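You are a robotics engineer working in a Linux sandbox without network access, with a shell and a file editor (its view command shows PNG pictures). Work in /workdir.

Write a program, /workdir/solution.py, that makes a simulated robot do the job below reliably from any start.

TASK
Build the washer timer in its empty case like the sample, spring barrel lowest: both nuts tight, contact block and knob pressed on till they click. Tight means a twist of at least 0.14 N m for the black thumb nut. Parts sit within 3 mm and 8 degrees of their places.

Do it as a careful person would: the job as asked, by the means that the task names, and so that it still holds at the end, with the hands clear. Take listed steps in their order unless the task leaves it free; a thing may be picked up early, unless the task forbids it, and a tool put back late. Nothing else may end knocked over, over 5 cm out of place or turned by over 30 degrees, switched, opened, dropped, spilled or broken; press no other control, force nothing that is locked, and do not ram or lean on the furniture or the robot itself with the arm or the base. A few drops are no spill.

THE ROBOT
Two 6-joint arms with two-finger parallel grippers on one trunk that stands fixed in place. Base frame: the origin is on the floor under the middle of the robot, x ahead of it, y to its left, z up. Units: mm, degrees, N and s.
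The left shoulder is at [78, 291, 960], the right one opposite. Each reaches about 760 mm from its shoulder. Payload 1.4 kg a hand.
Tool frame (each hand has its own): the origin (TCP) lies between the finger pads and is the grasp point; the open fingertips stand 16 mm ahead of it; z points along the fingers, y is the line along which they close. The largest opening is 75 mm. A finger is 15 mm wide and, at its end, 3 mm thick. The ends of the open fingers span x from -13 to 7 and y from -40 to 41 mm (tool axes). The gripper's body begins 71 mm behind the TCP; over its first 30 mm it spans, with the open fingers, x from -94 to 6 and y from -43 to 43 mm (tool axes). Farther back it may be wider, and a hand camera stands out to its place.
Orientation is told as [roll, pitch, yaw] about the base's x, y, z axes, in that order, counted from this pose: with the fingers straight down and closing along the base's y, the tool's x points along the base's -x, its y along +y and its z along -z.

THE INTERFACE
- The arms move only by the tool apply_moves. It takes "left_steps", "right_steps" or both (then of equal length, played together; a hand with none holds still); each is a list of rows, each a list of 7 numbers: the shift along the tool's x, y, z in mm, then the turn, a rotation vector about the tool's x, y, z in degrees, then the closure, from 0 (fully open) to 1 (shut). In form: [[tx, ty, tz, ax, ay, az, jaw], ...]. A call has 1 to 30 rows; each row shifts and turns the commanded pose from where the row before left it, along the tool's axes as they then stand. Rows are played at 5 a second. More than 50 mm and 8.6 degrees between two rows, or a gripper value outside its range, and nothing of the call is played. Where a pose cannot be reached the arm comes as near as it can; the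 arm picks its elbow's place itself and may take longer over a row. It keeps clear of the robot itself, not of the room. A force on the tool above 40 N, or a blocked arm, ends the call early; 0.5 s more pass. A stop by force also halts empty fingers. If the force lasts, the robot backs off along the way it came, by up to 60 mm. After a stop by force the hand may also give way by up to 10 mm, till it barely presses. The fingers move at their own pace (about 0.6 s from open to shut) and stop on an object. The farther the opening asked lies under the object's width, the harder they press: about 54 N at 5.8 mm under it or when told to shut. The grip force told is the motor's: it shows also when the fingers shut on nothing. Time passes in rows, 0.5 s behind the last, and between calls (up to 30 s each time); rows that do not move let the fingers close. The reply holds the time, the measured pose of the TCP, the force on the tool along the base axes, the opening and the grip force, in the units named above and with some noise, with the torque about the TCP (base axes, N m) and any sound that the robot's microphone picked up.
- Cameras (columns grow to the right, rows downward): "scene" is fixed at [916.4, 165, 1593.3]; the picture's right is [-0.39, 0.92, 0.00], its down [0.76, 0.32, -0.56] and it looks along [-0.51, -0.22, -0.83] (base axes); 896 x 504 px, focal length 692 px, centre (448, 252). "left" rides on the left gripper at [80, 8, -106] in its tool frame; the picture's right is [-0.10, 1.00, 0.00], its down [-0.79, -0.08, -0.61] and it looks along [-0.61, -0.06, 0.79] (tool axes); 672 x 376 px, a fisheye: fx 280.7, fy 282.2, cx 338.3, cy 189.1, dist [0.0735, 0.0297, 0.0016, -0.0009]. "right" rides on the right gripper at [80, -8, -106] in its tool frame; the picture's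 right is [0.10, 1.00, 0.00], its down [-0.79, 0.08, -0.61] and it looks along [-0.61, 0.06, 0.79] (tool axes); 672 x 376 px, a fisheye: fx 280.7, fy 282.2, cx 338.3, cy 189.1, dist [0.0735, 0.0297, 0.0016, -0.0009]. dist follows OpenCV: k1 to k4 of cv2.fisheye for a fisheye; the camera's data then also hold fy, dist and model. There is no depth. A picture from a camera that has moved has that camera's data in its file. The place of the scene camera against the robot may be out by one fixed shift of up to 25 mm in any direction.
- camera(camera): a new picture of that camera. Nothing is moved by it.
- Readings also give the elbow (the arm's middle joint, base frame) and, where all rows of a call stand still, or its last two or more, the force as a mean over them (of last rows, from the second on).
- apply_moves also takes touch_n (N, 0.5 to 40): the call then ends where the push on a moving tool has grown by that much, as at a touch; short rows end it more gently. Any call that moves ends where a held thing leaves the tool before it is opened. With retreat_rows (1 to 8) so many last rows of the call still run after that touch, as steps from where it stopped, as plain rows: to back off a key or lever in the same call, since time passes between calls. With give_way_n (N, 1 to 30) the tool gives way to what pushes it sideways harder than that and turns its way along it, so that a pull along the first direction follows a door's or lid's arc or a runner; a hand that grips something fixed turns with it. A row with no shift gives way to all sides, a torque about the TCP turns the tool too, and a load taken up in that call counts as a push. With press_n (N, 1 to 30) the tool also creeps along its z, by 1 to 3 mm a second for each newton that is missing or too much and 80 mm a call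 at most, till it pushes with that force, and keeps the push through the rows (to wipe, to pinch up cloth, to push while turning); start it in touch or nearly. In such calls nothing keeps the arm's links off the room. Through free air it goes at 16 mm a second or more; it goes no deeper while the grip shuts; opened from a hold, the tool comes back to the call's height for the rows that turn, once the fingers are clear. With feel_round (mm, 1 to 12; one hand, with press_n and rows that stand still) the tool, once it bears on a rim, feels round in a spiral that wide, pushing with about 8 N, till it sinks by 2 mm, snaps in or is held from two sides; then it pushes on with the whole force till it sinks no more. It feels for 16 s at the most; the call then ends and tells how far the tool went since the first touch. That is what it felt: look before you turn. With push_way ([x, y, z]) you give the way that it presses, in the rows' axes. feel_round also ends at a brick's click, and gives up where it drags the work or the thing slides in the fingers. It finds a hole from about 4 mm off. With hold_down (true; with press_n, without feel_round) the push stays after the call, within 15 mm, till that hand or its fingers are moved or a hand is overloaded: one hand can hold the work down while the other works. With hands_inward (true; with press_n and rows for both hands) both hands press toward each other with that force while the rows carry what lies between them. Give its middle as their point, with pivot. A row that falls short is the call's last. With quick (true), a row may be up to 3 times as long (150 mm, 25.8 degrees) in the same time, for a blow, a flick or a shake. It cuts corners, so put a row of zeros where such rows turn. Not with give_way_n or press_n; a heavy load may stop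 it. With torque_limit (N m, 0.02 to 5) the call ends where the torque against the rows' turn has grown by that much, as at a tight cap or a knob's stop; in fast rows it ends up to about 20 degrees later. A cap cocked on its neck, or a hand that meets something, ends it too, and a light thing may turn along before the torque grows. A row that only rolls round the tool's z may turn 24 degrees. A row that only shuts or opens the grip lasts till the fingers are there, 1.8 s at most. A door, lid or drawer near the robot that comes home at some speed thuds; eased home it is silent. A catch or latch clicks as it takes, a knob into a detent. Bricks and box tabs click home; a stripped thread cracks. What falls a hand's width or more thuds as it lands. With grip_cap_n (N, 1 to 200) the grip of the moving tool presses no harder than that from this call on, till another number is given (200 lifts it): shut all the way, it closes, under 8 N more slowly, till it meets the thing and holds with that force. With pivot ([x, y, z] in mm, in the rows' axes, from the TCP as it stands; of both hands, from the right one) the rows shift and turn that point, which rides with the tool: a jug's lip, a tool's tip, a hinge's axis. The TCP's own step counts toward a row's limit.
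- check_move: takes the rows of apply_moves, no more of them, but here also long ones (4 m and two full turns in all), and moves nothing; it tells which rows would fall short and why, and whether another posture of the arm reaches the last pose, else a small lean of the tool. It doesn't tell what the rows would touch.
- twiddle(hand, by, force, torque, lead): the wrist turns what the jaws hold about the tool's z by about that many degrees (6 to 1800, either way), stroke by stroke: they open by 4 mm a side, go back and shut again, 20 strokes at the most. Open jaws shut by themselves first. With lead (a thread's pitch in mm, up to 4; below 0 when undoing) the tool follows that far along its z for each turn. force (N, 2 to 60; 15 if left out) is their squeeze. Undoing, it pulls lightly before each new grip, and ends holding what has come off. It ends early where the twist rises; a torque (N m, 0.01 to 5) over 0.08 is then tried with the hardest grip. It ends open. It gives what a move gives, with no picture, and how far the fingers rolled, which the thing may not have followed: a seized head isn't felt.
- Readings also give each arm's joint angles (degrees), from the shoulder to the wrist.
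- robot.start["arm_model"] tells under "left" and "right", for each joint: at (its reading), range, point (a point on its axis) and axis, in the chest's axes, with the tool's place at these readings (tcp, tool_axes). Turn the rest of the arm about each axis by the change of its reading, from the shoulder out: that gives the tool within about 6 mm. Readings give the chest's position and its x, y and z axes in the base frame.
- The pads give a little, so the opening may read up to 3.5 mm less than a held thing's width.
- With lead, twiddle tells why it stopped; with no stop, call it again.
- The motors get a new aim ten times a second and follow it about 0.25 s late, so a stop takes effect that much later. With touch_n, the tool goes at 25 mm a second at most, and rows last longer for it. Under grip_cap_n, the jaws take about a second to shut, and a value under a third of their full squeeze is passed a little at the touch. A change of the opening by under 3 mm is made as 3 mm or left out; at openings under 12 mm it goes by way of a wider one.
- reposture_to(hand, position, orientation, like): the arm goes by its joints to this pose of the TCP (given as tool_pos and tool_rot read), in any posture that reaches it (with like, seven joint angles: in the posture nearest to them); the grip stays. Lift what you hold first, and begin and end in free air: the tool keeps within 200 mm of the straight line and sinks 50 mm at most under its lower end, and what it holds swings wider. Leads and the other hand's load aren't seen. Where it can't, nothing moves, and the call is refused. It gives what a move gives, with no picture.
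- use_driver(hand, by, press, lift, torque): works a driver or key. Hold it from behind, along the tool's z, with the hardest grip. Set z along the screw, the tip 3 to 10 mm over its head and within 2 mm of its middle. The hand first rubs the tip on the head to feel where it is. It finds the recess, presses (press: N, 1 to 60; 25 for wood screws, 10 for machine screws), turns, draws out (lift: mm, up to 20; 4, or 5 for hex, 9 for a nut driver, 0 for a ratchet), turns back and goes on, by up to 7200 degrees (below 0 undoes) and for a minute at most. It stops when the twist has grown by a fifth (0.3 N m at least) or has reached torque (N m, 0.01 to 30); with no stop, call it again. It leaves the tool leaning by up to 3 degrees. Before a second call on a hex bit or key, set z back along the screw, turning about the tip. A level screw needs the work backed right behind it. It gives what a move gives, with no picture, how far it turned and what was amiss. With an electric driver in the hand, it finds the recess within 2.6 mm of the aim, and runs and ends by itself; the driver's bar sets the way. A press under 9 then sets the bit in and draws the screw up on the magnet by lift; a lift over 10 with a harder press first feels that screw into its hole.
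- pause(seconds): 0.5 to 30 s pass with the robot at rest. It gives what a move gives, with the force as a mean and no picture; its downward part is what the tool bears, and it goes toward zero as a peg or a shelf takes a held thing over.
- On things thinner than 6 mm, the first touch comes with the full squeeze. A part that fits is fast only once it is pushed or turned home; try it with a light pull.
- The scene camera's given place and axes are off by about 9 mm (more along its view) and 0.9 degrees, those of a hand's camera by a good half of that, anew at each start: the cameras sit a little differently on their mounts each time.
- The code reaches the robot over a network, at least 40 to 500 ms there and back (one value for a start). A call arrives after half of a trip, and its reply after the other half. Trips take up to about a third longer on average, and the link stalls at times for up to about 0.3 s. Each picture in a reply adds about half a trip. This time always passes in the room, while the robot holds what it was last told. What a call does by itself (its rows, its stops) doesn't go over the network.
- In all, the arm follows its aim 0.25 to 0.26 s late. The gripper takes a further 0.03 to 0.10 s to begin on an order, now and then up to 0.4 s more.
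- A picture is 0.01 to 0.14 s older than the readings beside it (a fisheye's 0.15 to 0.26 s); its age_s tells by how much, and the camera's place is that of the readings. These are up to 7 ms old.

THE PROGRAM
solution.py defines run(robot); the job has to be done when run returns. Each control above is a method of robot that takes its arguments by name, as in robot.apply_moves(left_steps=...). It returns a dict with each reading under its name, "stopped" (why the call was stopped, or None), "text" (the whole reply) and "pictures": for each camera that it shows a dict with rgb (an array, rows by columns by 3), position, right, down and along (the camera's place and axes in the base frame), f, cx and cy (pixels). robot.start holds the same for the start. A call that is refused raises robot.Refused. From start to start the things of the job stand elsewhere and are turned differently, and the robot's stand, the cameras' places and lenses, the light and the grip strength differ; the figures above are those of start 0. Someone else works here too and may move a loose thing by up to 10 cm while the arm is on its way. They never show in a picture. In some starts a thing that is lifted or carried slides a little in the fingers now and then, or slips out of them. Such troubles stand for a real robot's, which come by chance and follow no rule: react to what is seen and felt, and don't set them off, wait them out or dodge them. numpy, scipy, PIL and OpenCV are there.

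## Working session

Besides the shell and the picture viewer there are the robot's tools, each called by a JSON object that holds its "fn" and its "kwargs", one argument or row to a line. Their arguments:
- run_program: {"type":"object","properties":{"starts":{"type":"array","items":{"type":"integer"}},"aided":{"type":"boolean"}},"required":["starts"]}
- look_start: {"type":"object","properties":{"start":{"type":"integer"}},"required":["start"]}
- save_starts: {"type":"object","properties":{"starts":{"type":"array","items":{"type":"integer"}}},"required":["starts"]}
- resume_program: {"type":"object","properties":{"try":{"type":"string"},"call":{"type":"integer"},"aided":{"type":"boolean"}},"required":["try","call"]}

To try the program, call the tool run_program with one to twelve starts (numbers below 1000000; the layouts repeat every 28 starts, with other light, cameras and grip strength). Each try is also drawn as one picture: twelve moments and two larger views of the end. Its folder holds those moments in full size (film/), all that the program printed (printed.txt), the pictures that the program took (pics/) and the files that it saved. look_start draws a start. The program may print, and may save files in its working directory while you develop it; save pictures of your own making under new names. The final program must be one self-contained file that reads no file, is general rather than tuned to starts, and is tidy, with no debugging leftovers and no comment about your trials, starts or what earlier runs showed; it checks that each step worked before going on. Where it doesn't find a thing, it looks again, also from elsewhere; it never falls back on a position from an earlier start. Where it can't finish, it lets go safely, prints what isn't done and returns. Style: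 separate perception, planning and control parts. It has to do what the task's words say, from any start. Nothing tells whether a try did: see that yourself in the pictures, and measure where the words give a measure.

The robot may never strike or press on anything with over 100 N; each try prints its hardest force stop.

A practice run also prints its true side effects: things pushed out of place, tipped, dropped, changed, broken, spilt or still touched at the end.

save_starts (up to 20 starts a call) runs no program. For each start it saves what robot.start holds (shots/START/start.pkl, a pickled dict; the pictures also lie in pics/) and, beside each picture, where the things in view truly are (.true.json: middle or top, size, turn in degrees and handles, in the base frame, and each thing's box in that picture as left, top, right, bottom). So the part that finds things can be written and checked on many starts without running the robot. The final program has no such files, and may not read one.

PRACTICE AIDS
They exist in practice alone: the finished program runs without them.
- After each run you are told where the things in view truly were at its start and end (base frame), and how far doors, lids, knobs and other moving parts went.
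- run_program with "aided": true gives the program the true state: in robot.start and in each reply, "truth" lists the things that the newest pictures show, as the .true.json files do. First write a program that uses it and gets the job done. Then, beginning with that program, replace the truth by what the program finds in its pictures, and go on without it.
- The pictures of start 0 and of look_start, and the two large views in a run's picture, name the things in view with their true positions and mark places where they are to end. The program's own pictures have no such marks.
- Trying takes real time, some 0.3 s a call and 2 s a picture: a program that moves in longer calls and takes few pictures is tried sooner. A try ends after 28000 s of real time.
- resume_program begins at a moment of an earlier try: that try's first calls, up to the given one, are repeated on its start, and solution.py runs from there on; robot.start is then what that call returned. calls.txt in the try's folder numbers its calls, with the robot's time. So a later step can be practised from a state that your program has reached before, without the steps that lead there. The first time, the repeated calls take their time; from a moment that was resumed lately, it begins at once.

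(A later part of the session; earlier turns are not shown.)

```bash
cd /workdir && cat src/60_hand.py
```

```text
# ======================================================================================
# Control: what a hand can do with the parts
# ======================================================================================

class Lost(Trouble):
    """A part is not where it was thought to be."""


class Moved(Trouble):
    """A part was found somewhere else."""


def squared(held, solid):
    """How a part lies in the hand once the pads have shut on it."""
    across = held[:3, np.abs(held[1, :3]).argmax()]
    axes = Rotation.align_vectors((0, np.sign(across[1]), 0), across)[0].as_matrix()
    held = frame(axes, FINGERTIP - axes @ FINGERTIP) @ held
    return shifted(held, (0, -moved(held, solid.middle)[1], 0))


class Hand:
    """An arm that looks at the parts, takes them and builds them in."""
    PARKED = np.array([-55.0, -5, 95, 70, 90, 0])
    PECKS = ((0, 0), (0, 0), (-1.5, 0), (1.5, 0), (0, 0), (-3, 0), (3, 0), (0, 1.4), (0, -1.4), (0, 0),
             (1.6, 1.6), (-1.6, -1.6), (1.6, -1.6), (-1.6, 1.6))      # along and across the camera's view
    HARD_TWIST = 0.16   # N m beyond the friction of the joints

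    def __init__(self, robot, side, world):
        self.arm, self.world = Arm(robot, side), world
        self.calibrated = False
        self.part = None
        self.held = None        # the part in the tool frame
        self.width = 0.0        # of the part, between the fingers
        self.origin = None      # the pose in which the part was taken

    # -- getting about

    def outline(self):
        """Points over the hand and what it holds, in the tool frame."""
        points = hand_points(max(self.arm.opening, FULL_OPENING * (1 - self.arm.closure)))
        return points if self.part is None else np.vstack([points, moved(self.held, self.part.solid.points[::3])])

    def rise_needed(self):
        """A function that tells for tool poses how much higher the hand has to be to move sideways."""
        relief, points = Relief(self.world.bodies(self.part)), self.outline()
        return lambda tools: relief.rise(moved(tools, points))

    def rise(self, least=0.0):
        arm = self.arm
        height = max(self.rise_needed()(arm.tool), least)
        out = way_out(arm.model, moved(arm.tool, self.outline()))
        if length(out) > 3:
            goal = shifted(raised(arm.tool, height), out)
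            arm.lift(min(height, 15))
            arm.glide(goal)
        elif height > 3:
            arm.lift(height)

    def travel(self, goal, least=0.0):
        """Goes to a clear place over a goal, at least so much higher."""
        self.rise()
        rise = self.rise_needed()
        clear = shifted(goal, way_out(self.arm.model, moved(goal, self.outline())))
        self.arm.swing(self.arm.model.joints_for(raised(clear, max(rise(goal), rise(clear), least))), rise)

    def park(self):
        """Gets out of the other arm's way."""
        if np.abs(self.arm.joints - self.PARKED).max() > 5:
            if self.arm.model is None:
                self.arm.swing(self.PARKED)
            else:
                self.rise()
                self.arm.swing(self.PARKED, self.rise_needed())
        self.arm.aim = None     # a stop of the other arm resets the commanded pose of this one, too

    # -- looking

    def fit_view(self, picture, wide):
        """Fits a picture's pose to the case; also tells how surprising the result is."""
        arm, others = self.arm, self.world.loose_bodies()
        arm.pose_picture(picture)
        doubt = arm.camera_doubt(picture.joints)
        fit = Fit(picture.pose) if wide else fit_camera(picture, doubt, others, (8, 5, 3, 2, 1.5))
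        if wide or fit.count > 200 and fit.support < 0.4:
            fit = search_camera(picture, doubt * (1 if wide else 4), others)
        step = step_of(inverse(picture.pose) @ fit.pose)
        return fit, step @ np.linalg.solve(doubt + np.linalg.inv(fit.information + 1e-6 * np.eye(6)), step)

    def look(self, wide=False):
        """Takes a picture and learns from it where the hand is, if it shows the case clearly."""
        arm = self.arm
        if self.part is not None:
            self.part.pose = arm.tool @ self.held
        for _ in range(2):
            picture = arm.snap()
            fit, surprise = self.fit_view(picture, wide)
            if surprise < 60:
                break
            note(f"     cam surprised {fit.support:.2f}/{fit.count} s{surprise:.0f}")  #DBG
        before = arm.miss(HERE)  #DBG
        found = fit.support * fit.count
        if fit.support > 0.4 and found > 25 and (surprise < 12 + found / 5 or found > 300):
            arm.learn(picture, fit, jolt=max(surprise - 15, 0) / 50)
            picture.fit = fit
        note(f"     cam {'rejected ' * (picture.fit is None)}{fit.support:.2f}/{fit.count} s{surprise:.0f}", before - arm.miss(HERE))  #DBG
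        return picture

    def go_to_view(self, target, distance, elevation, swing=0.0):
        view = plan_view(self.arm.model, self.arm.mount, self.world.bodies(), target, distance, elevation, swing)
        if view is None:
            raise Trouble(f"the {self.arm.side} hand finds no place to look from")
        self.travel(view)

    def overview(self):
        """A picture of the table from the posture in which the arm began."""
        self.arm.choose_opening(FULL_OPENING)
        self.arm.swing(self.arm.chain.at)
        picture = self.arm.snap()
        picture.hide_hand(self.arm.mount, picture.opening)
        return picture

    def calibrate(self):
        """Learns the errors of the arm and of its camera's mount from three views of the case."""
        arm, pictures = self.arm, []
        arm.choose_opening(FULL_OPENING)
        for view in ((300, 62, 0), (260, 56, -35), (230, 48, 35)):
            self.go_to_view(np.array([0, -20, FLOOR]), *view)
            pictures.append(self.look(wide=True))
        mount = fit_mount(pictures, arm.told_mount)
        note("mount", step_of(inverse(arm.told_mount) @ mount.pose), mount.support)  #DBG
        pictures = [picture for picture in pictures if picture.fit is not None]
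        if not pictures or mount.support < 0.25:
            raise Trouble(f"the {arm.side} camera does not show the case and the fingers")
        arm.mount, arm.model = mount.pose, ArmModel(arm.chain, arm.model.stand)
        for picture in pictures:
            arm.learn(picture, picture.fit)
        self.world.base, self.calibrated = arm.model.base(), True

    def sight(self, picture, part, expected):
        """The pose of a part that should lie about where it is expected."""
        others, middle = self.world.bodies(part), moved(expected, part.solid.middle)
        close, all_round = {"round": ([0], [0]), "plate": (np.r_[-12:13:3], np.r_[-90:90:4]),
                            "block": (np.r_[-12:13:3, 168:193:3], np.r_[0:360:4])}[part.kind]
        score, pose = sight_part(picture, part, turned(expected, close), around(middle, 20), others)[0]
        note(f"   sight {score:.2f}", pose[:3, 3] - expected[:3, 3])  #DBG
        if score < SURE_SCORE:
            farther = sight_part(picture, part, turned(expected, all_round), around(middle, 120), others)[0]
            note(f"   sight {farther[0]:.2f}", farther[1][:3, 3] - expected[:3, 3])  #DBG
            if farther[0] > max(1.5 * score, LEAST_SCORE):
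                score, pose = farther
        if score < 0.7 * LEAST_SCORE:
            self.world.false_leads.append((part.name, middle))
            part.pose = None
            raise Lost(f"the {part.name} is not where it was seen")
        part.pose = self.measure(picture, part, pose).pose
        step = step_of(inverse(expected) @ part.pose)
        if length(step[:3]) > 12 or length(step[3:]) > 12:
            part.pose = self.world.settled(part, part.pose)
            raise Moved(f"the {part.name} lies elsewhere")
        return part.pose

    def measure(self, picture, part, pose):
        """Fits a part that rests on something at about that pose."""
        arm, rest = self.arm, self.world.settled(part, pose)
        askew = lies_askew(part, rest)
        ray = unit(moved(pose, part.solid.middle) - picture.pose[:3, 3])
        start = shifted(pose if askew else frame(rest[:3, :3], pose[:3, 3]), ray * (rest - pose)[2, 3] / ray[2])
        sink = np.sqrt(arm.tool[2, :3] @ arm.model.doubt_at(arm.joints)[:3, :3] @ arm.tool[2, :3])
        lean = 7 if askew else 0.5
        doubt = along_own_axes(start, spread((4, 4, sink / 2 + askew), (lean, lean, 0.01 if part.round else 3)))
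        fits = [fit_part(picture, part, start @ frame(origin=(0, along, 0)), doubt, self.world.bodies(part),
                         (6, 4, 3, 2, 1.5)) for along in ((0, -4, 4) if part.kind == "plate" else (0,))]
        fit = max(fits, key=lambda fit: fit.support)
        note(f"   fit {fit.support:.2f}/{fit.count} sink {sink:.1f}", fit.pose[:3, 3] - pose[:3, 3], fit.pose[:3, 3], f"lean {lean_of(fit.pose):.0f}")  #DBG
        return fit

    def look_again(self, part, pose):
        """Measures a part once more after a short move, unless it is hidden."""
        seen = inverse(self.arm.tool) @ pose
        picture = self.look()
        share = share_seen(picture, part, pose, self.world.bodies(part))
        fit = self.measure(picture, part, self.arm.tool @ seen)
        if share < 0.4 or share < 0.8 and fit.support < 0.4:
            note(f"   hidden {share:.2f}")  #DBG
            return pose
        if fit.support < 0.25:
            raise Moved(f"the {part.name} has shifted")
        return fit.pose

    def look_at_held(self):
        """Learns where the hand is and how the part lies in it, which may have slid."""
        self.check_hold()
        picture, part, tool = self.look(), self.part, self.arm.tool
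        fit = fit_held(picture, part, tool, self.held, self.world.bodies(part))
        note(f"   held {fit.support:.2f}/{fit.count}", step_of(inverse(tool @ self.held) @ fit.pose))  #DBG
        if fit.support > 0.2:
            self.held = inverse(tool) @ fit.pose

    # -- taking and putting down

    def holds(self):
        return self.part is not None and -5.5 < self.arm.opening - self.width < 3

    def check_hold(self):
        if not self.holds():
            raise Lost(f"the {self.part.name} is not between the fingers")

    def widest_opening(self, part, tool, least):
        """How far the fingers can open at a tool pose without coming near other things."""
        openings = np.minimum(least + np.arange(0, 21, 4), FULL_OPENING)
        cramp = Relief(self.world.bodies(part), part).cramp(moved(tool, hand_points(openings)))
        return openings[np.cumprod(cramp[1:] == 0).sum()]

    def reach_round(self, part, pose, grip):
        """Sets the open fingers down on both sides of a part; returns its pose."""
        arm, lead = self.arm, np.zeros(3)
        for attempt in range(4):
            overlap = moved(pose, part.corners)[:, 2].max() - moved(pose @ grip, FINGERTIP)[2]
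            hover = np.clip(overlap + 4, 10, 22)
            arm.glide(raised(pose @ grip, hover), pace=15)
            pose = self.look_again(part, pose)
            arm.dip(FINGERTIP, moved(pose @ grip, FINGERTIP) + lead + 4 * UP, 5 if part.hub else 4)
            arm.settle(FINGERTIP, moved(pose @ grip, FINGERTIP)[2])
            pose = self.look_again(part, pose)
            ahead, aside, deep = arm.miss(pose @ grip) @ level_axes(arm.tool)
            note(f"  at grip: ahead {ahead:.1f} aside {aside:.1f} deep {deep:.1f} open {arm.opening:.0f}")  #DBG
            shallowest = np.clip(overlap - 2.7, 3, 3 + attempt)
            if abs(ahead) < (2.8 if part.round else 4) and abs(aside) < 5 and -shallowest < deep < 6:
                return pose
            lead += 0.6 * level_axes(arm.tool) @ np.clip((ahead, aside, 0), -5, 5)
            arm.lift(hover + 6)
        raise Trouble(f"the fingers do not get round the {part.name}")

    def inspect(self, part, expected):
        """The pose of a part, seen from a good place close by."""
        self.arm.choose_opening(FULL_OPENING)
        self.go_to_view(moved(expected, part.solid.middle), 160, 62)
        return self.sight(self.look(), part, expected)

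    def approach(self, part, expected, tool, opening):
        """Sets the fingers down at a tool pose that is planned for the expected pose of a part; returns its pose."""
        self.arm.choose_opening(opening)
        self.travel(tool, least=50)
        picture = self.look()
        if share_seen(picture, part, expected, self.world.bodies(part)) > 0.85:
            pose = self.sight(picture, part, expected)
        else:
            pose = self.inspect(part, expected)
            self.arm.choose_opening(opening)
            self.travel(tool, least=50)
            self.look()
        grip, relief = inverse(expected) @ tool, Relief(self.world.bodies(part), part)
        if length((pose - expected)[:2, 3]) > 4 and np.isinf(relief.cramp(moved(pose @ grip, hand_points(opening)))):
            part.pose = self.world.settled(part, pose)
            raise Moved(f"the {part.name} lies too near to other things for this grip")
        return self.reach_round(part, pose, grip)

    def take(self, part, transfer):
        arm, opening = self.arm, transfer.width + transfer.room
        tool = above_ground(transfer.start @ transfer.grip, hand_points(opening))
        opening = opening if part.hub else self.widest_opening(part, tool, opening)
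        pose = self.approach(part, transfer.start, tool, opening)
        for force in (10, 200):     # a hard first touch can flip a small part
            arm.set_opening(0, grip_cap_n=force)
        self.held = squared(inverse(arm.tool) @ pose, part.solid)
        self.part, self.width, self.origin = part, transfer.width, transfer.start
        note("  shut", arm.opening, arm.reply[arm.side + "_grasp_force"])  #DBG
        self.check_hold()
        self.rise(least=25)

    def pull(self, part, pull):
        arm, expected = self.arm, part.pose
        hook = above_ground(pull.hook, hand_points(pull.opening))
        start = self.approach(part, expected, hook, pull.opening)
        goal = shifted(hook, (start - expected)[:3, 3] * (1, 1, 0) + pull.way + HOOK_GAP * unit(pull.way))
        arm.glide(goal, pace=6, free=False)
        note("  pulled", arm.miss(goal))  #DBG
        part.pose = self.world.settled(part, shifted(start, pull.way))
        self.rise(least=50)
        part.pose = self.world.settled(part, self.inspect(part, part.pose))

    def let_go(self, pose):
        """Opens the fingers, leaves the part at a pose, and rises."""
        self.arm.set_opening(self.widest_opening(self.part, self.arm.tool, self.width + 9))
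        self.part.pose, self.part = pose, None
        self.rise(least=45)

    def height_over(self, pose):
        return (self.arm.tool @ self.held)[2, 3] - pose[2, 3]

    def lower_to(self, pose):
        """Brings the held part down until it rests at a pose."""
        goal = above_ground(pose @ inverse(self.held), hand_points(self.width))
        if self.height_over(pose) > 14:
            self.arm.glide(raised(goal, 8), free=False)
        self.arm.glide(raised(goal, -2), pace=5, free=False)
        self.arm.settle(FINGERTIP, moved(goal, FINGERTIP)[2] + 1)
        self.check_hold()
        note("  lowered", step_of(inverse(pose) @ self.arm.tool @ self.held))  #DBG

    def put_down(self, pose):
        self.travel(pose @ inverse(self.held), least=35)
        self.look_at_held()
        self.lower_to(pose)
        self.let_go(self.world.settled(self.part, raised(self.arm.tool @ self.held, -self.height_over(pose))))

    def release(self):
        """Puts back what the hand still holds, and gets clear of the things."""
        if self.part is not None:
            try:
                self.check_hold()
                self.put_down(self.origin)
            except Lost:
                self.let_go(None)
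        self.rise(least=25)

    def set_down_here(self):
        """Lowers what the hand holds until it touches something, and lets it go."""
        if self.part is not None:
            self.arm.glide(raised(self.arm.tool, -self.height_over(HERE)), pace=5, free=False, touch_n=10)
            self.let_go(None)

    # -- building in

    def bring_over(self, seat):
        self.travel(raised(seat, self.part.entry) @ inverse(self.held), least=25)
        self.look_at_held()

    def sinks_in(self, seat):
        """Tells whether the held part, dipped at its entry, goes on down."""
        arm, part, height = self.arm, self.part, self.height_over(seat)
        inside = part.entry - (4.5 if part.entry > 12 else 2.5)
        for _ in range(3):
            if arm.clicked or height < inside:
                break
            arm.deepen(3)
            before, height = height, self.height_over(seat)
            if height > before - 0.7:
                break
        self.check_hold()
        if part.fastening == "thread" and height < inside:      # a nut that is not on its stud would fall
            self.look_at_held()
            return self.height_over(seat) < inside + 0.5 and length((arm.tool @ self.held - seat)[:2, 3]) < 3.2
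        return arm.clicked or height < inside

    def is_caught(self):
        """Lifts the held part off its entry; tells whether it stays there, as a nut that has taken its thread."""
        before = self.arm.tool
        self.arm.lift(14, free=False)
        return self.part.fastening == "thread" and -self.arm.miss(before)[2] < 5

    def thread_on(self, seat):
        """Gets the held part onto its pin, stud or shaft, or into its pocket, by light dips."""
        arm, part, lead = self.arm, self.part, np.zeros(3)
        for peck in self.PECKS:
            arm.glide(raised(seat, part.entry + 4.5) @ inverse(self.held), pace=9)
            self.look_at_held()
            note("  hover", step_of(inverse(raised(seat, part.entry)) @ arm.tool @ self.held))  #DBG
            target = seat[:3, 3] + level_axes(arm.tool) @ (*peck, part.entry + 1)
            arm.dip(self.held[:3, 3], target + lead, 8, may_roll=part.round)
            lead += 0.4 * np.clip(target - (arm.tool @ self.held)[:3, 3], -3, 3) * (1, 1, 0)
            went_in = self.sinks_in(seat)
            note("  peck", step_of(inverse(raised(seat, part.entry)) @ arm.tool @ self.held), lead)  #DBG
            if went_in or self.is_caught():
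                return
        raise Trouble(f"the {part.name} does not go on")

    def press(self, seat):
        """Pushes the held part down harder and harder until it clicks."""
        arm, point = self.arm, self.held[:3, 3]
        arm.take_command()
        per_newton, rest = arm.load(point, -UP), arm.aim
        for force in np.arange(4.0, 25, 4):
            done = arm.play(rest + np.outer([force - 2, force, force], per_newton))
            note(f"  press {force}", step_of(inverse(seat) @ arm.tool @ self.held), arm.reply[arm.side + "_force"])  #DBG
            if arm.clicked or not done:
                break
        if done:
            arm.play(rest + np.outer(np.linspace(force, 0, 4)[1:], per_newton))
        note(f"  eased", step_of(inverse(seat) @ arm.tool @ self.held), arm.reply[arm.side + "_force"])  #DBG
        return arm.clicked

    def build_in(self, seat):
        part, self.arm.clicked = self.part, False
        self.thread_on(seat)
        if part.fastening == "click":
            if not self.press(seat):
                raise Trouble(f"the {part.name} does not click")
        elif not part.fastening:
            self.lower_to(seat)
        self.let_go(raised(seat, 4.6 * (part.fastening == "thread")))

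    def height_of(self, part):
        """How far a part is seen to stand over its seat; None if it is not seen there."""
        picture, others = self.look(), self.world.bodies(part)
        doubt = spread((0.4, 0.4, 1.5), (1.5, 1.5, 0.3))
        fits = [fit_part(picture, part, raised(part.seat, height), doubt, others, (4, 3, 2, 1.5))
                for height in np.arange(0, part.entry + 1, 2.5)]
        fit = max(fits, key=lambda fit: fit.support * fit.count)
        height = fit.pose[2, 3] - part.seat[2, 3]
        note(f"  check {fit.support:.2f}/{fit.count} height {height:.1f} lean {lean_of(fit.pose):.0f}", *(f"{f.support:.1f}" for f in fits[:8]))  #DBG
        return height if fit.support > 0.38 and fit.count > 15 else None

    def stroke(self, nut, strokes):
        """Turns a nut by one stroke and goes back; tells the twist at its end, or None if the grip failed."""
        arm, width, axis = self.arm, nut.widths[0], inverse(strokes.grip)[:3, 3]
        arm.dip(axis, nut.seat[:3, 3] + 6 * UP, 6, may_roll=True)
        arm.settle(axis, nut.seat[2, 3])
        arm.set_opening(0)
        m0, w = moved(arm.tool, axis) - nut.seat[:3, 3], arm.opening  #DBG
        arc = arm.model.joints_for(strokes.arc(strokes.first, strokes.last))
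        turned_round = -5.5 < arm.opening - width < 3 and arm.follow(arc[1:], free=False, quick=True)
        twist = arm.reply[f"{arm.side}_wrist_torque"][2] if turned_round else None
        note("  stroke", m0, w, moved(arm.tool, axis) - nut.seat[:3, 3], f"at {strokes.heading_of(arm.tool):.0f}", "M", arm.reply[arm.side + "_wrist_torque"], arm.reply[arm.side + "_grasp_force"])  #DBG
        arm.set_opening(width + FINGER_ROOM)
        back = raised(strokes.arc(strokes.heading_of(arm.tool), strokes.first), 18)
        arm.follow(arm.model.joints_for(np.concatenate([raised(back[:1], -9), back])), quick=True)
        return twist

    def screw_down(self, nut, strokes):
        """Turns a nut until it lies on the plate and the fingers slip on it at their hardest grip."""
        arm, span = self.arm, strokes.first - strokes.last
        arm.choose_opening(nut.widths[0] + FINGER_ROOM)
        self.travel(strokes.tools(strokes.last))
        for heading in (strokes.last, strokes.last + span / 2):
            arm.swing(arm.model.joints_for(raised(strokes.tools(heading), 25)))
            self.look()
        arm.follow(arm.model.joints_for(raised(strokes.arc(strokes.last + span / 2, strokes.first), 18)))
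        twists, hard, failed, down_at = [], 0, 0, np.inf
        while failed < 5 and len(twists) * span < 11 * 360:
            if hard > 1 or failed or len(twists) % 5 == 0:
                height = self.height_of(nut)
                down_at = min(down_at, len(twists)) if height is not None and height < 1.1 else np.inf
                if down_at <= len(twists) - (0 if hard > 1 else 2.5 * 360 / span):
                    return self.rise(least=30)
            twist = self.stroke(nut, strokes)
            failed = failed + 1 if twist is None else 0
            if twist is not None:
                running = np.median(twists) if len(twists) > 3 else 0.1
                hard = hard + 1 if twist > running + self.HARD_TWIST else 0
                twists.append(twist)
        raise Trouble("the thumb nut does not get tight")
```

```bash
cd /workdir && cat src/15_things.py src/20_tracking.py
```

```text
# ======================================================================================
# What the things and the hand look like
# ======================================================================================

COLOURS = {
    "unknown": (np.nan,) * 3, "steel": (np.nan,) * 3, "wood": (.68, .52, .35), "tray": (.30, .30, .31),
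    "mat": (.40, .50, .40), "white": (.85, .85, .83), "yellow": (.80, .62, .12), "blue": (.20, .32, .62),
    "brass": (.85, .62, .18), "red": (.70, .22, .20), "black": (.17, .17, .17), "cream": (.80, .78, .68),
    "brown": (.58, .36, .27), "grey": (.58, .58, .58), "clear": (.60, .63, .62), "bore": (.04, .04, .04),
}
STUFFS = list(COLOURS)
PALETTE = np.array(list(COLOURS.values()))

FLOOR = 15.0
POST_TOP = 52.7
PLATE_TOP = 56.7
STUD_TOP = 66.0
SHAFT_TOP = 67.7
POSTS = ((0.0, -60.0), (0.0, 60.0))
SHAFT = (0.0, 22.0)
POCKET = (-35.0, 22.0)
PINS = {"white": (8.07, -36.5, 16.9), "yellow": (-5.47, -17.5, 21.9), "blue": (15.3, -3.0, 26.9)}
PIN_LENGTH = 15.6


def walls(x, y, half_x, half_y, thick, low, high):
    return [(x - half_x, x - half_x + thick, y - half_y, y + half_y, low, high, "tray"),
            (x + half_x - thick, x + half_x, y - half_y, y + half_y, low, high, "tray"),
            (x - half_x, x + half_x, y - half_y, y - half_y + thick, low, high, "tray"),
            (x - half_x, x + half_x, y + half_y - thick, y + half_y, low, high, "tray")]


def housing(x, y):
    boxes = [(x - 55.5, x + 55.5, y - 79.1, y + 79.1, 0, 12, "wood"),
             (x - 47.85, x + 47.85, y - 68.9, y + 68.9, 12, FLOOR, "tray")]
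    return boxes + walls(x, y, 47.85, 68.9, 2.6, 12, 19.6)


def case_solid():
    cylinders = [(*SHAFT, 3, FLOOR, SHAFT_TOP, "steel")]
    cylinders += [(x, y, 3.1, 12, 12.8, "steel") for x in (-50, 50) for y in (-74, 74)]
    for x, y in POSTS:
        cylinders += [(x, y, 5, FLOOR, POST_TOP, "tray"), (x, y, 2, POST_TOP, STUD_TOP, "steel")]
    for x, y, seat in PINS.values():
        cylinders += [(x, y, 3.9, FLOOR, seat, "tray"), (x, y, 1.2, seat, seat + PIN_LENGTH, "steel")]
    return Solid(housing(0, 0) + walls(*POCKET, 9, 17, 2.7, FLOOR, 20.8), cylinders)


HERE = np.eye(4)
CASE = case_solid()
SAMPLE_AT = (8.0, -197.6)
MAT_EDGES = np.array([(-166.7, 75.5), (-295.2, 289.7)])
TABLE = -3.0
BENCH = Solid([(*MAT_EDGES.ravel(), TABLE, 0, "mat")] + housing(*SAMPLE_AT))
SIGN = Solid([(54, 64, -238, -158, 64, 95, "unknown"), (56, 66, -202, -194, 0, 95, "unknown")])
PLATE_AT = (-106.1, -194.7, 10.0)
TRESTLE = Solid([(-24, 24, y - 3.5, y + 3.5, -10, 0, "wood") for y in (-40, 40)])
TRUNK = Solid([(-60, 180, -445, 445, 800, 850, "unknown")])     # in the robot's base frame; it may overhang the mat


def ground_at(points):
    """The height of the mat or the table under points."""
    inside = (points[..., :2] > MAT_EDGES[:, 0]) & (points[..., :2] < MAT_EDGES[:, 1])
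    return np.where(inside.all(-1), 0, TABLE)


# The rim of a finger's pad (x, z), from its tip backwards, and the finger's thickness along z.
PAD_RIM = np.array([(4.2, 15.6), (3.1, 15.2), (-0.1, 15), (-2.9, 14.4), (-7, 11), (-9.25, 9.5), (-12.3, 5.3),
                    (-16.1, 1.1), (-19.45, -2.9), (-22.8, -7), (-26.6, -10.6), (-30.5, -14.2)])
FINGER_BACK = 6.5
FINGER_THICKNESS = np.array([(13.6, 3.2), (9.8, 3.84), (5.3, 4.6), (0.6, 5.3), (-3, 6.1), (-6.8, 6.8),
                             (-10.8, 7.4), (-17.8, 9.9), (-24, 12.6), (-30.4, 14.9), (-35.2, 17.5),
                             (-53, 24.6)])
FINGERTIP = np.array([4.5, 0, 15.7])    # the lowest point of a leaning finger
CAMERA_AT = np.array([80.0, 0, -106])
FULL_OPENING = 75.0


def finger_lines(opening, side):
    """The far rim of a finger's pad and the near outer edge of the finger, in the tool frame."""
    rim = np.c_[PAD_RIM[:, 0], np.full(len(PAD_RIM), side * opening / 2), PAD_RIM[:, 1]]
    z, thickness = FINGER_THICKNESS.T
    return rim, np.c_[np.full(len(z), FINGER_BACK), side * (opening / 2 + thickness), z]


def shut_hand():
    """Points over the fingers and, with some room to spare, over the gripper, its camera and the wrist.

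    A fourth column tells to which side a point moves as the fingers open.
    """
    points = []
    for z in (15.7, 14.4, *np.arange(12, -30, -3), *np.arange(-32, -72, -6)):
        front = np.interp(-z, [*-PAD_RIM[:, 1], 72], [*PAD_RIM[:, 0], -85])
        back = FINGER_BACK if z < 14 else FINGERTIP[0] + FINGERTIP[2] - z
        thickness = np.interp(-z, -FINGER_THICKNESS[:, 0], FINGER_THICKNESS[:, 1])
        for x in np.linspace(front, back, int(min(2 + (back - front) / 4, 9))):
            points += [(x, side * out, z, side) for side in (-1, 1) for out in (0, thickness)]
    points += [(x, y, -68, 0) for x in np.linspace(-98, 10, 9) for y in np.linspace(-48, 48, 7)]
    ball = unit(np.array([(x, y, z) for x in (0, 1, 2) for y in (-2, -1, 0, 1, 2) for z in (-2, -1, 1, 2)]))
    for centre, radius in ((CAMERA_AT, 24), ((20, 0, -130), 35), ((-44, 0, -190), 55)):
        points += [(*point, 0) for point in centre + radius * ball]
    return np.array(points)


SHUT_HAND = shut_hand()


def hand_points(opening):
    return SHUT_HAND[:, :3] + np.asarray(opening)[..., None, None] * SHUT_HAND[:, 3:] * (0, 0.5, 0)


# ======================================================================================
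# The parts and the ways to hold them
# ======================================================================================

@dataclass(eq=False)
class Part:
    """A part of the timer. Its frame lies in the middle of its underside as it is built in."""
    name: str
    solid: Solid
    seat: np.ndarray        # its pose when built in
    entry: float            # how far over its seat it meets its pin, stud, shaft or pocket
    grips: np.ndarray       # tool poses in its frame
    widths: np.ndarray      # between the fingers, for each grip
    kind: str = "round"     # or "block" or "plate"
    fastening: str = ""     # "click" or "thread"
    hub: bool = False       # it is held by a hub over a wider disc
    teeth: float = 0.0      # their depth
    ripple: float = 0.0     # how far lobes, ribs or blurred teeth stand off the round rim
    pose: np.ndarray = None
    mounted: bool = False   # it sits on its pin, stud or shaft or in its pocket
    done: bool = False

    def __post_init__(self):
        self.widths = np.broadcast_to(self.widths, len(self.grips))
        self.corners = np.vstack(self.solid.hulls())
        self.round = self.kind == "round"


def stack(bore, *discs):
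    """A round solid from the radius of its bore and (radius, top, stuff) of its discs, the lowest first."""
    lows = [0] + [top for _, top, _ in discs]
    cylinders = [(0, 0, radius, low, top, stuff) for (radius, top, stuff), low in zip(discs, lows)]
    if bore:
        cylinders.append((0, 0, bore, lows[-1] - 0.1, lows[-1] + 0.02, "bore"))
    return Solid(cylinders=cylinders, spacing=1.5)


TILTS = np.r_[-40.0:41:5, 43, 46, 48, 50]
ALL_ROUND = upright(np.zeros(3), np.arange(0.0, 360, 10))
LYING = frame(turn((0, 90, 0)), (-15, 0, 6))        # the contact block with its strips up
LEANING = frame(turn((0, 12, 0)), (0, 0, 1.3))      # the same, about to tip onto its foot


def pinches(tip, tilts=TILTS):
    """Tool poses whose pads shut on the z axis with the fingertips at that height."""
    axes = tool_axes(tilts, 0.0)
    lower = np.maximum(((FINGERTIP[::2] - PAD_RIM[:6]) @ axes[:, 2, ::2].T).max(0), 0)
    return frame(axes, np.c_[0.11 * tilts - 4.4, 0 * tilts, tip + lower] - axes @ FINGERTIP)


def round_part(name, solid, place, peg_top, width, tip, **more):
    return Part(name, solid, upright(place), peg_top - place[2], pinches(tip), width, **more)


def gear(colour, radius):
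    solid = stack(1.75, (radius, 4.1, colour), (6.33, 14.1, colour))
    pin = PINS[colour]
    return round_part(f"{colour} gear", solid, pin, pin[2] + PIN_LENGTH, 13, 5.5, hub=True, teeth=2.2, ripple=0.3)


def contact_block():
    boxes = [(-5.95, 5.95, -13.9, 13.9, 0, 29.2, "brown")]
    for y in (-8, 0, 8):
        boxes += [(-6.3, -5.8, y - 2.16, y + 2.16, 11.8, 29.8, "brass"),
                  (-6.3, 6.3, y - 2.16, y + 2.16, 29.1, 29.8, "brass")]
    axes = np.concatenate([tool_axes(np.arange(-135.0, 136, 5), heading) for heading in (0.0, 180.0)])
    by_sides = frame(axes, (-1.5, 0, 20) - axes @ (0.5, 0, 9.5))
    by_ends = np.concatenate([inverse(LYING) @ upright((0, 0, 0), heading) @ pinches(3) for heading in (-90, 90)])
    widths = [28] * len(by_sides) + [30] * len(by_ends)
    return Part("contact block", Solid(boxes, spacing=1.5), upright((*POCKET, FLOOR)), 5.8,
                np.concatenate([by_sides, by_ends]), widths, "block", "click")


def top_plate():
    holes = [(x, y, radius, 3.9, 4.02, "bore") for (x, y), radius in zip((*POSTS, SHAFT), (3.05, 3.05, 3.5))]
    solid = Solid([(-20, 20, -71, 71, 0, 4, "clear")], holes, spacing=1.5)
    grips = [upright((0, y, 0), heading + skew) @ pinches(-2.5) for heading in (-90, 90)
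             for y, skew in ((-20, 0), (0, 0), (20, 0), (60, 0), (60, -15), (60, 15))]
    return Part("top plate", solid, upright((0, 0, POST_TOP)), SHAFT_TOP - POST_TOP, np.concatenate(grips), 40, "plate")


def timer_parts():
    """All parts in the order of building."""
    barrel = stack(4.15, (18.8, 10.7, "grey"), (6.85, 16.7, "grey"))
    brass = stack(3.75, (22.95, 3.9, "brass"), (7.5, 9.8, "brass"))
    cam = stack(3.75, (12, 7.8, "red"))
    nut = stack(3.25, (6.5, 3, "black"), (9.85, 12, "black"))
    knob = stack(0, (15.75, 16.7, "cream"), (13.9, 18.7, "cream"))
    return [round_part("spring barrel", barrel, (*SHAFT, FLOOR), SHAFT_TOP, 14, 11, hub=True),
            gear("white", 14.05), gear("yellow", 17.05), gear("blue", 19),
            round_part("brass gear", brass, (*SHAFT, 31.8), SHAFT_TOP, 15, 4.1, hub=True, teeth=2.2, ripple=0.2),
            round_part("switch cam", cam, (*SHAFT, 41.7), SHAFT_TOP, 25, 1.5, ripple=0.8),
            contact_block(), top_plate(),
            *(round_part("thumb nut", nut, (*post, PLATE_TOP), STUD_TOP, 20, 3, fastening="thread") for post in POSTS),
            round_part("knob", knob, (*SHAFT, PLATE_TOP + 2.1), SHAFT_TOP, 32, 8, fastening="click")]


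SAMPLE_PARTS = [(part.solid, shifted(part.seat, (*SAMPLE_AT, 0))) for part in timer_parts()]
FURNITURE = [(SIGN, HERE), (TRESTLE, upright(PLATE_AT)), *SAMPLE_PARTS]
HOUSINGS = [(CASE, HERE), (BENCH, HERE)]


# ======================================================================================
# Perception: pictures and the fitting of models to their edges
# ======================================================================================

class Picture:
    """A camera picture with its lens."""

    def __init__(self, data):
        self.image = data["rgb"].astype(np.float32) / 255
        self.linear = self.image ** 2.2
        self.focal = np.array([data["f"], data.get("fy", data["f"])])
        self.centre = np.array([data["cx"], data["cy"]]) - 0.5
        self.fisheye = data["dist"] if data.get("model") == "fisheye" else None
        axes = Rotation.from_matrix(np.array([data["right"], data["down"], data["along"]]).T)
        self.told = frame(axes.as_matrix(), data["position"])
        self.hidden = np.zeros(self.image.shape[:2], np.uint8)
        self.pose = None        # in the case frame
        self.fit = None         # of that pose, if the picture shows the case

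    def _bend(self, angle):
        return angle * np.polyval([*self.fisheye[::-1], 1], angle * angle)

    def project(self, points):
        """Pixels of points in the camera's frame."""
        if self.fisheye is None:
            return points[..., :2] / np.maximum(points[..., 2:], 1e-3) * self.focal + self.centre
        off_axis = np.maximum(length(points[..., :2]), 1e-9)
        bent = self._bend(np.minimum(np.arctan2(off_axis, points[..., 2]), 1.5))
        return points[..., :2] * (bent / off_axis)[..., None] * self.focal + self.centre

    def pixels(self, points):
        """Pixels of points in the case frame."""
        return self.project(moved(inverse(self.pose), points))

    def rays(self, pixels):
        flat = (pixels - self.centre) / self.focal
        if self.fisheye is None:
            return unit(np.concatenate([flat, np.ones_like(flat[..., :1])], -1))
        angles = np.linspace(0, 1.5, 1501)
        angle = np.interp(length(flat), self._bend(angles), angles)[..., None]
        return np.concatenate([unit(flat) * np.sin(angle), np.cos(angle)], -1)

    def shows(self, pixels, border=4):
        """Which pixels lie in the picture and are not hidden by the hand."""
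        rows, columns = self.hidden.shape
        u, v = np.round(pixels[..., 0]).astype(int), np.round(pixels[..., 1]).astype(int)
        inside = (u >= border) & (u < columns - border) & (v >= border) & (v < rows - border)
        return inside & (self.hidden[np.where(inside, v, 0), np.where(inside, u, 0)] == 0)

    def hide(self, points, margin=3):
        """Marks the outline of points in the camera's frame as hidden."""
        hull = cv2.convexHull(np.round(self.project(points)).astype(np.int32))
        cv2.fillConvexPoly(self.hidden, hull, 1)
        cv2.polylines(self.hidden, [hull], True, 1, 2 * margin)

    def hide_hand(self, mount, opening):
        """Marks the fingers and the gripper's body as hidden; mount is the camera in the tool frame."""
        to_camera = inverse(mount)
        for side in (-1, 1):
            rim, edge = finger_lines(opening, side)
            root = [(-75, side * opening / 2, -62), (FINGER_BACK, side * (opening / 2 + 25), -58)]
            self.hide(moved(to_camera, np.vstack([rim, edge[:7]])))
            self.hide(moved(to_camera, np.vstack([rim[5:], edge[6:], root])))
        wide = max(50, opening / 2 + 26)
        body = [(x, y, z) for x in (-94, 9) for y in np.linspace(-wide, wide, 7) for z in (-53, -110)]
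        self.hide(moved(to_camera, body))


def sample(image, pixels):
    pixels = pixels.astype(np.float32)
    return cv2.remap(image, pixels[..., 0], pixels[..., 1], cv2.INTER_CUBIC, borderMode=cv2.BORDER_REPLICATE)


@dataclass
class Outline:
    """Edge points that a picture should show."""
    points: np.ndarray      # in the frame of the tracked thing
    normals: np.ndarray     # in the picture
    contrast: np.ndarray    # change of colour along the normal; NaN where it is not known
    stuff: np.ndarray       # behind and ahead of the edge


def outline_of(picture, solids, pose, others=(), width=2.0, tops_only=False):
    """The visible, clean edges of solids that stand at pose among the other bodies."""
    to_camera = inverse(picture.pose) @ pose
    eye = picture.pose[:3, 3]
    bodies = [(solid, pose) for solid in solids] + list(others)
    edges = [solid.edges(inverse(to_camera)[:3, 3]) for solid in solids]
    points, tangents = (np.vstack(column) for column in zip(*edges))
    seen = moved(to_camera, points)
    pixels = picture.project(seen)
    along = (picture.project(seen + 0.1 * tangents @ to_camera[:3, :3].T) - pixels) * 10
    k = np.flatnonzero(picture.shows(pixels) & (seen[:, 2] > 10) & (length(along) > 0.25))
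    sight = moved(pose, points[k]) - eye
    k = k[cast(bodies, eye, unit(sight))[0] > length(sight) - 0.3]
    normals = unit(along[k])[:, ::-1] * (-1, 1)
    probes = pixels[k, None] + np.array([-width, -0.25, 0.25, width])[:, None] * normals[:, None]
    _, stuff, top = cast(bodies, eye, picture.rays(probes).reshape(-1, 3) @ picture.pose[:3, :3].T)
    stuff, top = stuff.reshape(-1, 4), top.reshape(-1, 4)
    look = 2 * stuff + top
    clean = (look[:, 1] != look[:, 2]) & (look[:, 0] == look[:, 1]) & (look[:, 2] == look[:, 3])
    if tops_only:
        clean &= (np.isin(stuff[:, 1:3], solids[0].stuff) & top[:, 1:3]).any(1)
    colour = PALETTE[stuff[:, 1:3]] * np.where(top[:, 1:3], 1, 0.5)[..., None]
    mat_rim = (np.sort(stuff[:, 1:3]) == (0, STUFFS.index("mat"))).all(1)
    colour[mat_rim] = np.sign(stuff[mat_rim, 1:3, None]) * (-1, 2, -1)      # whatever lies beyond is less green
    return Outline(points[k][clean], normals[clean], (colour[:, 1] - colour[:, 0])[clean], stuff[clean, 1:3])


def find_edges(image, pixels, normals, contrast, reach):
    """Offset along the normal and strength of the likeliest edge near each pixel of a linear image."""
    offsets = np.arange(-reach - 2, reach + 2.01, 0.5)
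    line = pixels[:, None] + offsets[:, None] * normals[:, None]
    across = (normals[:, ::-1] * (-1, 1))[:, None]
    profile = sum(sample(image, line + side * across) for side in (-1, 0, 1)) / 3
    slope = (profile[:, 4:] - profile[:, :-4]) * 0.45 / (np.abs(profile).mean((1, 2), keepdims=True) + 0.01) ** 0.55
    offsets = offsets[2:-2]
    known = np.isfinite(contrast[:, 0])
    expected = np.where(known[:, None], contrast, 1)
    expected = unit(expected - 0.7 * expected.mean(1, keepdims=True))
    strength = np.where(known[:, None], np.einsum("nkc,nc->nk", slope, expected), length(slope))
    inner = strength[:, 1:-1]
    peak = (inner >= strength[:, :-2]) & (inner > strength[:, 2:]) & (inner > 0)
    rank = np.where(peak, np.sqrt(np.abs(inner)) * np.exp(-0.5 * (offsets[1:-1] / reach) ** 2), 0)
    best, each = rank.argmax(1) + 1, np.arange(len(rank))
    before, at, after = (strength[each, best + k] for k in (-1, 0, 1))
    fine = 0.25 * np.clip((before - after) / np.minimum(before - 2 * at + after, -1e-9), -1, 1)
    return offsets[best] + fine, np.where(rank.max(1) > 0, at, 0)


@dataclass
class Fit:
    """The result of fitting a model to a picture."""
    pose: np.ndarray
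    information: np.ndarray = field(default_factory=lambda: np.zeros((6, 6)))
    support: float = 0.0    # share of the expected edge points that were found
    count: int = 0          # number of the expected edge points


EDGE_NOISE = 0.8    # px; neighbouring edge points share their errors


def fit_edges(image, lens, start, doubt, outline_at, reaches, clear=0.08, slack=0.0):
    """Moves a pose (thing to camera) until its outline lies on the image's edges.

    doubt is the covariance of the start as a step in the thing's own frame; outline_at gives the
    Outline for a pose; reaches are the search widths in pixels, round by round. clear is the strength
    of a clear edge; slack tells by how many pixels the true outline may differ from the model's.
    """
    prior = np.linalg.inv(doubt)
    total, fit = np.zeros(6), Fit(start)
    for reach in np.add(reaches, 1.5 * slack):
        pose = start @ nudge(total)
        outline = outline_at(pose)
        if len(outline.points) < 8:
            return Fit(start)
        pixels = lens.project(moved(pose, outline.points))
        offset, strength = find_edges(image, pixels, outline.normals, outline.contrast, reach)
        probes = pose @ nudge(np.eye(6) * 1e-3)
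        slopes = np.einsum("kni,ni->nk", lens.project(moved(probes, outline.points)) - pixels, outline.normals) * 1e3
        trust = np.clip(strength / clear, 0, 1) ** 2
        step = np.zeros(6)
        for scale in np.geomspace(reach, max(0.4, reach / 5, 1.5 * slack), 8):
            weight = trust / (1 + ((offset - slopes @ step) / scale) ** 2) ** 2 / max(EDGE_NOISE, scale / 2) ** 2
            information = slopes.T @ (slopes * weight[:, None])
            step = np.linalg.solve(information + prior, slopes.T @ (weight * offset) - prior @ total)
        total = step_of(nudge(total) @ nudge(step))
        support = np.mean(trust * (np.abs(offset - slopes @ step) < 0.7 + slack))
        fit = Fit(start @ nudge(total), information, support, len(offset))
    return fit


def fit_part(picture, part, pose, doubt, others, reaches, lifted=False):
    """Fits the pose of a part to a picture whose own pose is known.

    Its teeth are blurred away; the foot of a round part that is not lifted is lost in its shadow.
    """
    def outline_at(to_camera):
        return outline_of(picture, [part.solid], picture.pose @ to_camera, others, tops_only=part.round and not lifted)

    start = inverse(picture.pose) @ pose
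    scale = picture.focal[0] / length(start[:3, 3])
    blur = 0.35 * part.teeth * scale
    image = cv2.GaussianBlur(picture.linear, (0, 0), blur) if blur > 0.5 else picture.linear
    fit = fit_edges(image, picture, start, doubt, outline_at, reaches, 0.08 / np.hypot(1, blur), part.ripple * scale)
    fit.pose = picture.pose @ fit.pose
    return fit


def fit_held(picture, part, tool, held, others):
    """Fits a part between the fingers, where it may have slid down; held is its last pose in the tool frame."""
    def fit_from(rise, doubt, reaches):
        return fit_part(picture, part, raised(tool @ held, rise), to_part @ doubt @ to_part.T, others, reaches, True)

    to_part = adjoint(inverse(held) @ frame(origin=FINGERTIP))
    fit = fit_from(0, spread((0.7, 0.3, 0.5), (0.3, 0.5, 0.3)), (3, 2, 1.5))
    if fit.support > 0.8:
        return fit
    loose = spread((1, 0.3, 1), (0.3, 2, 0.3)) + along_own_axes(tool, spread((0, 0, 2), 0))
    slid = max((fit_from(rise, loose, (5, 3, 2, 1.5)) for rise in range(3, -13, -3)), key=lambda fit: fit.support)
    note(f"     steady {fit.support:.2f} slid {slid.support:.2f}")  #DBG
    return slid if slid.support > (1.15 if part.round else 1.25) * fit.support + 0.05 else fit


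def adjoint(pose):
    """Turns a small step in the frame at pose into the same motion in the outer frame."""
    axes, (x, y, z) = pose[:3, :3], pose[:3, 3]
    lever = np.radians(np.array([[0, -z, y], [z, 0, -x], [-y, x, 0]]))
    return np.block([[axes, lever @ axes], [np.zeros((3, 3)), axes]])


def spread(shift, angle):
    """The covariance of a step from its standard deviations."""
    return np.diag(np.r_[np.broadcast_to(shift, 3), np.broadcast_to(angle, 3)].astype(float) ** 2)


def along_own_axes(pose, doubt):
    """The covariance of a step along the outer axes, told along the axes of a pose."""
    back = np.kron(np.eye(2), pose[:3, :3].T)
    return back @ doubt @ back.T


def fit_camera(picture, doubt, others=(), reaches=(6, 3, 2, 1.5)):
    """Fits the pose of a picture to the case, the sample and the mat."""
    guess = picture.pose
    to_case = adjoint(guess)

    def outline_at(to_camera):
        picture.pose = inverse(to_camera)
        return outline_of(picture, (CASE, BENCH), np.eye(4), others)

    fit = fit_edges(picture.linear, picture, inverse(guess), to_case @ doubt @ to_case.T, outline_at, reaches)
    picture.pose = guess
    pose = inverse(fit.pose)
    to_case = adjoint(pose)
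    return Fit(pose, to_case.T @ fit.information @ to_case, fit.support, fit.count)


def fit_mount(pictures, told_mount):
    """Where a hand's camera truly sits in the tool frame, from pictures with the fingers open."""
    lens, image = pictures[0], np.mean([p.linear for p in pictures], 0)
    points, tangents, outward = [], [], []
    for side in (-1, 1):
        for line, out in zip(finger_lines(FULL_OPENING, side), (-side, side)):
            for share in (0.17, 0.5, 0.83):
                points.append(line[:-1] + share * np.diff(line, axis=0))
                tangents.append(unit(np.diff(line, axis=0)))
                outward.append(np.tile((0, out, 0), (len(line) - 1, 1)))
    points, tangents, outward = np.vstack(points), np.vstack(tangents), np.vstack(outward)

    def outline_at(pose):
        pixels = lens.project(moved(pose, points))
        normals = unit(lens.project(moved(pose, points + 0.1 * tangents)) - pixels)[:, ::-1] * (-1, 1)
        normals *= np.sign(np.sum(normals * (lens.project(moved(pose, points + outward)) - pixels), 1))[:, None]
        return Outline(points, normals, np.ones((len(points), 3)), None)

    start = inverse(told_mount)
    normals = outline_at(start).normals
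    bright = cv2.GaussianBlur(np.log(image.max(2) + 0.02), (0, 0), 1.5)
    grid = np.arange(-15, 15.1, 1.5)
    starts = start @ frame(origin=np.stack(np.meshgrid(grid, grid, grid), -1).reshape(-1, 3))
    pixels = lens.project(moved(starts, points))
    rise = sample(bright, pixels + 2 * normals) - sample(bright, pixels - 2 * normals)
    start = starts[np.minimum(rise, 1).sum(1).argmax()]
    fit = fit_edges(image, lens, start, spread(5, 0.4), outline_at, (4, 3, 2, 1.5))
    fit.pose = inverse(fit.pose)
    return fit
```

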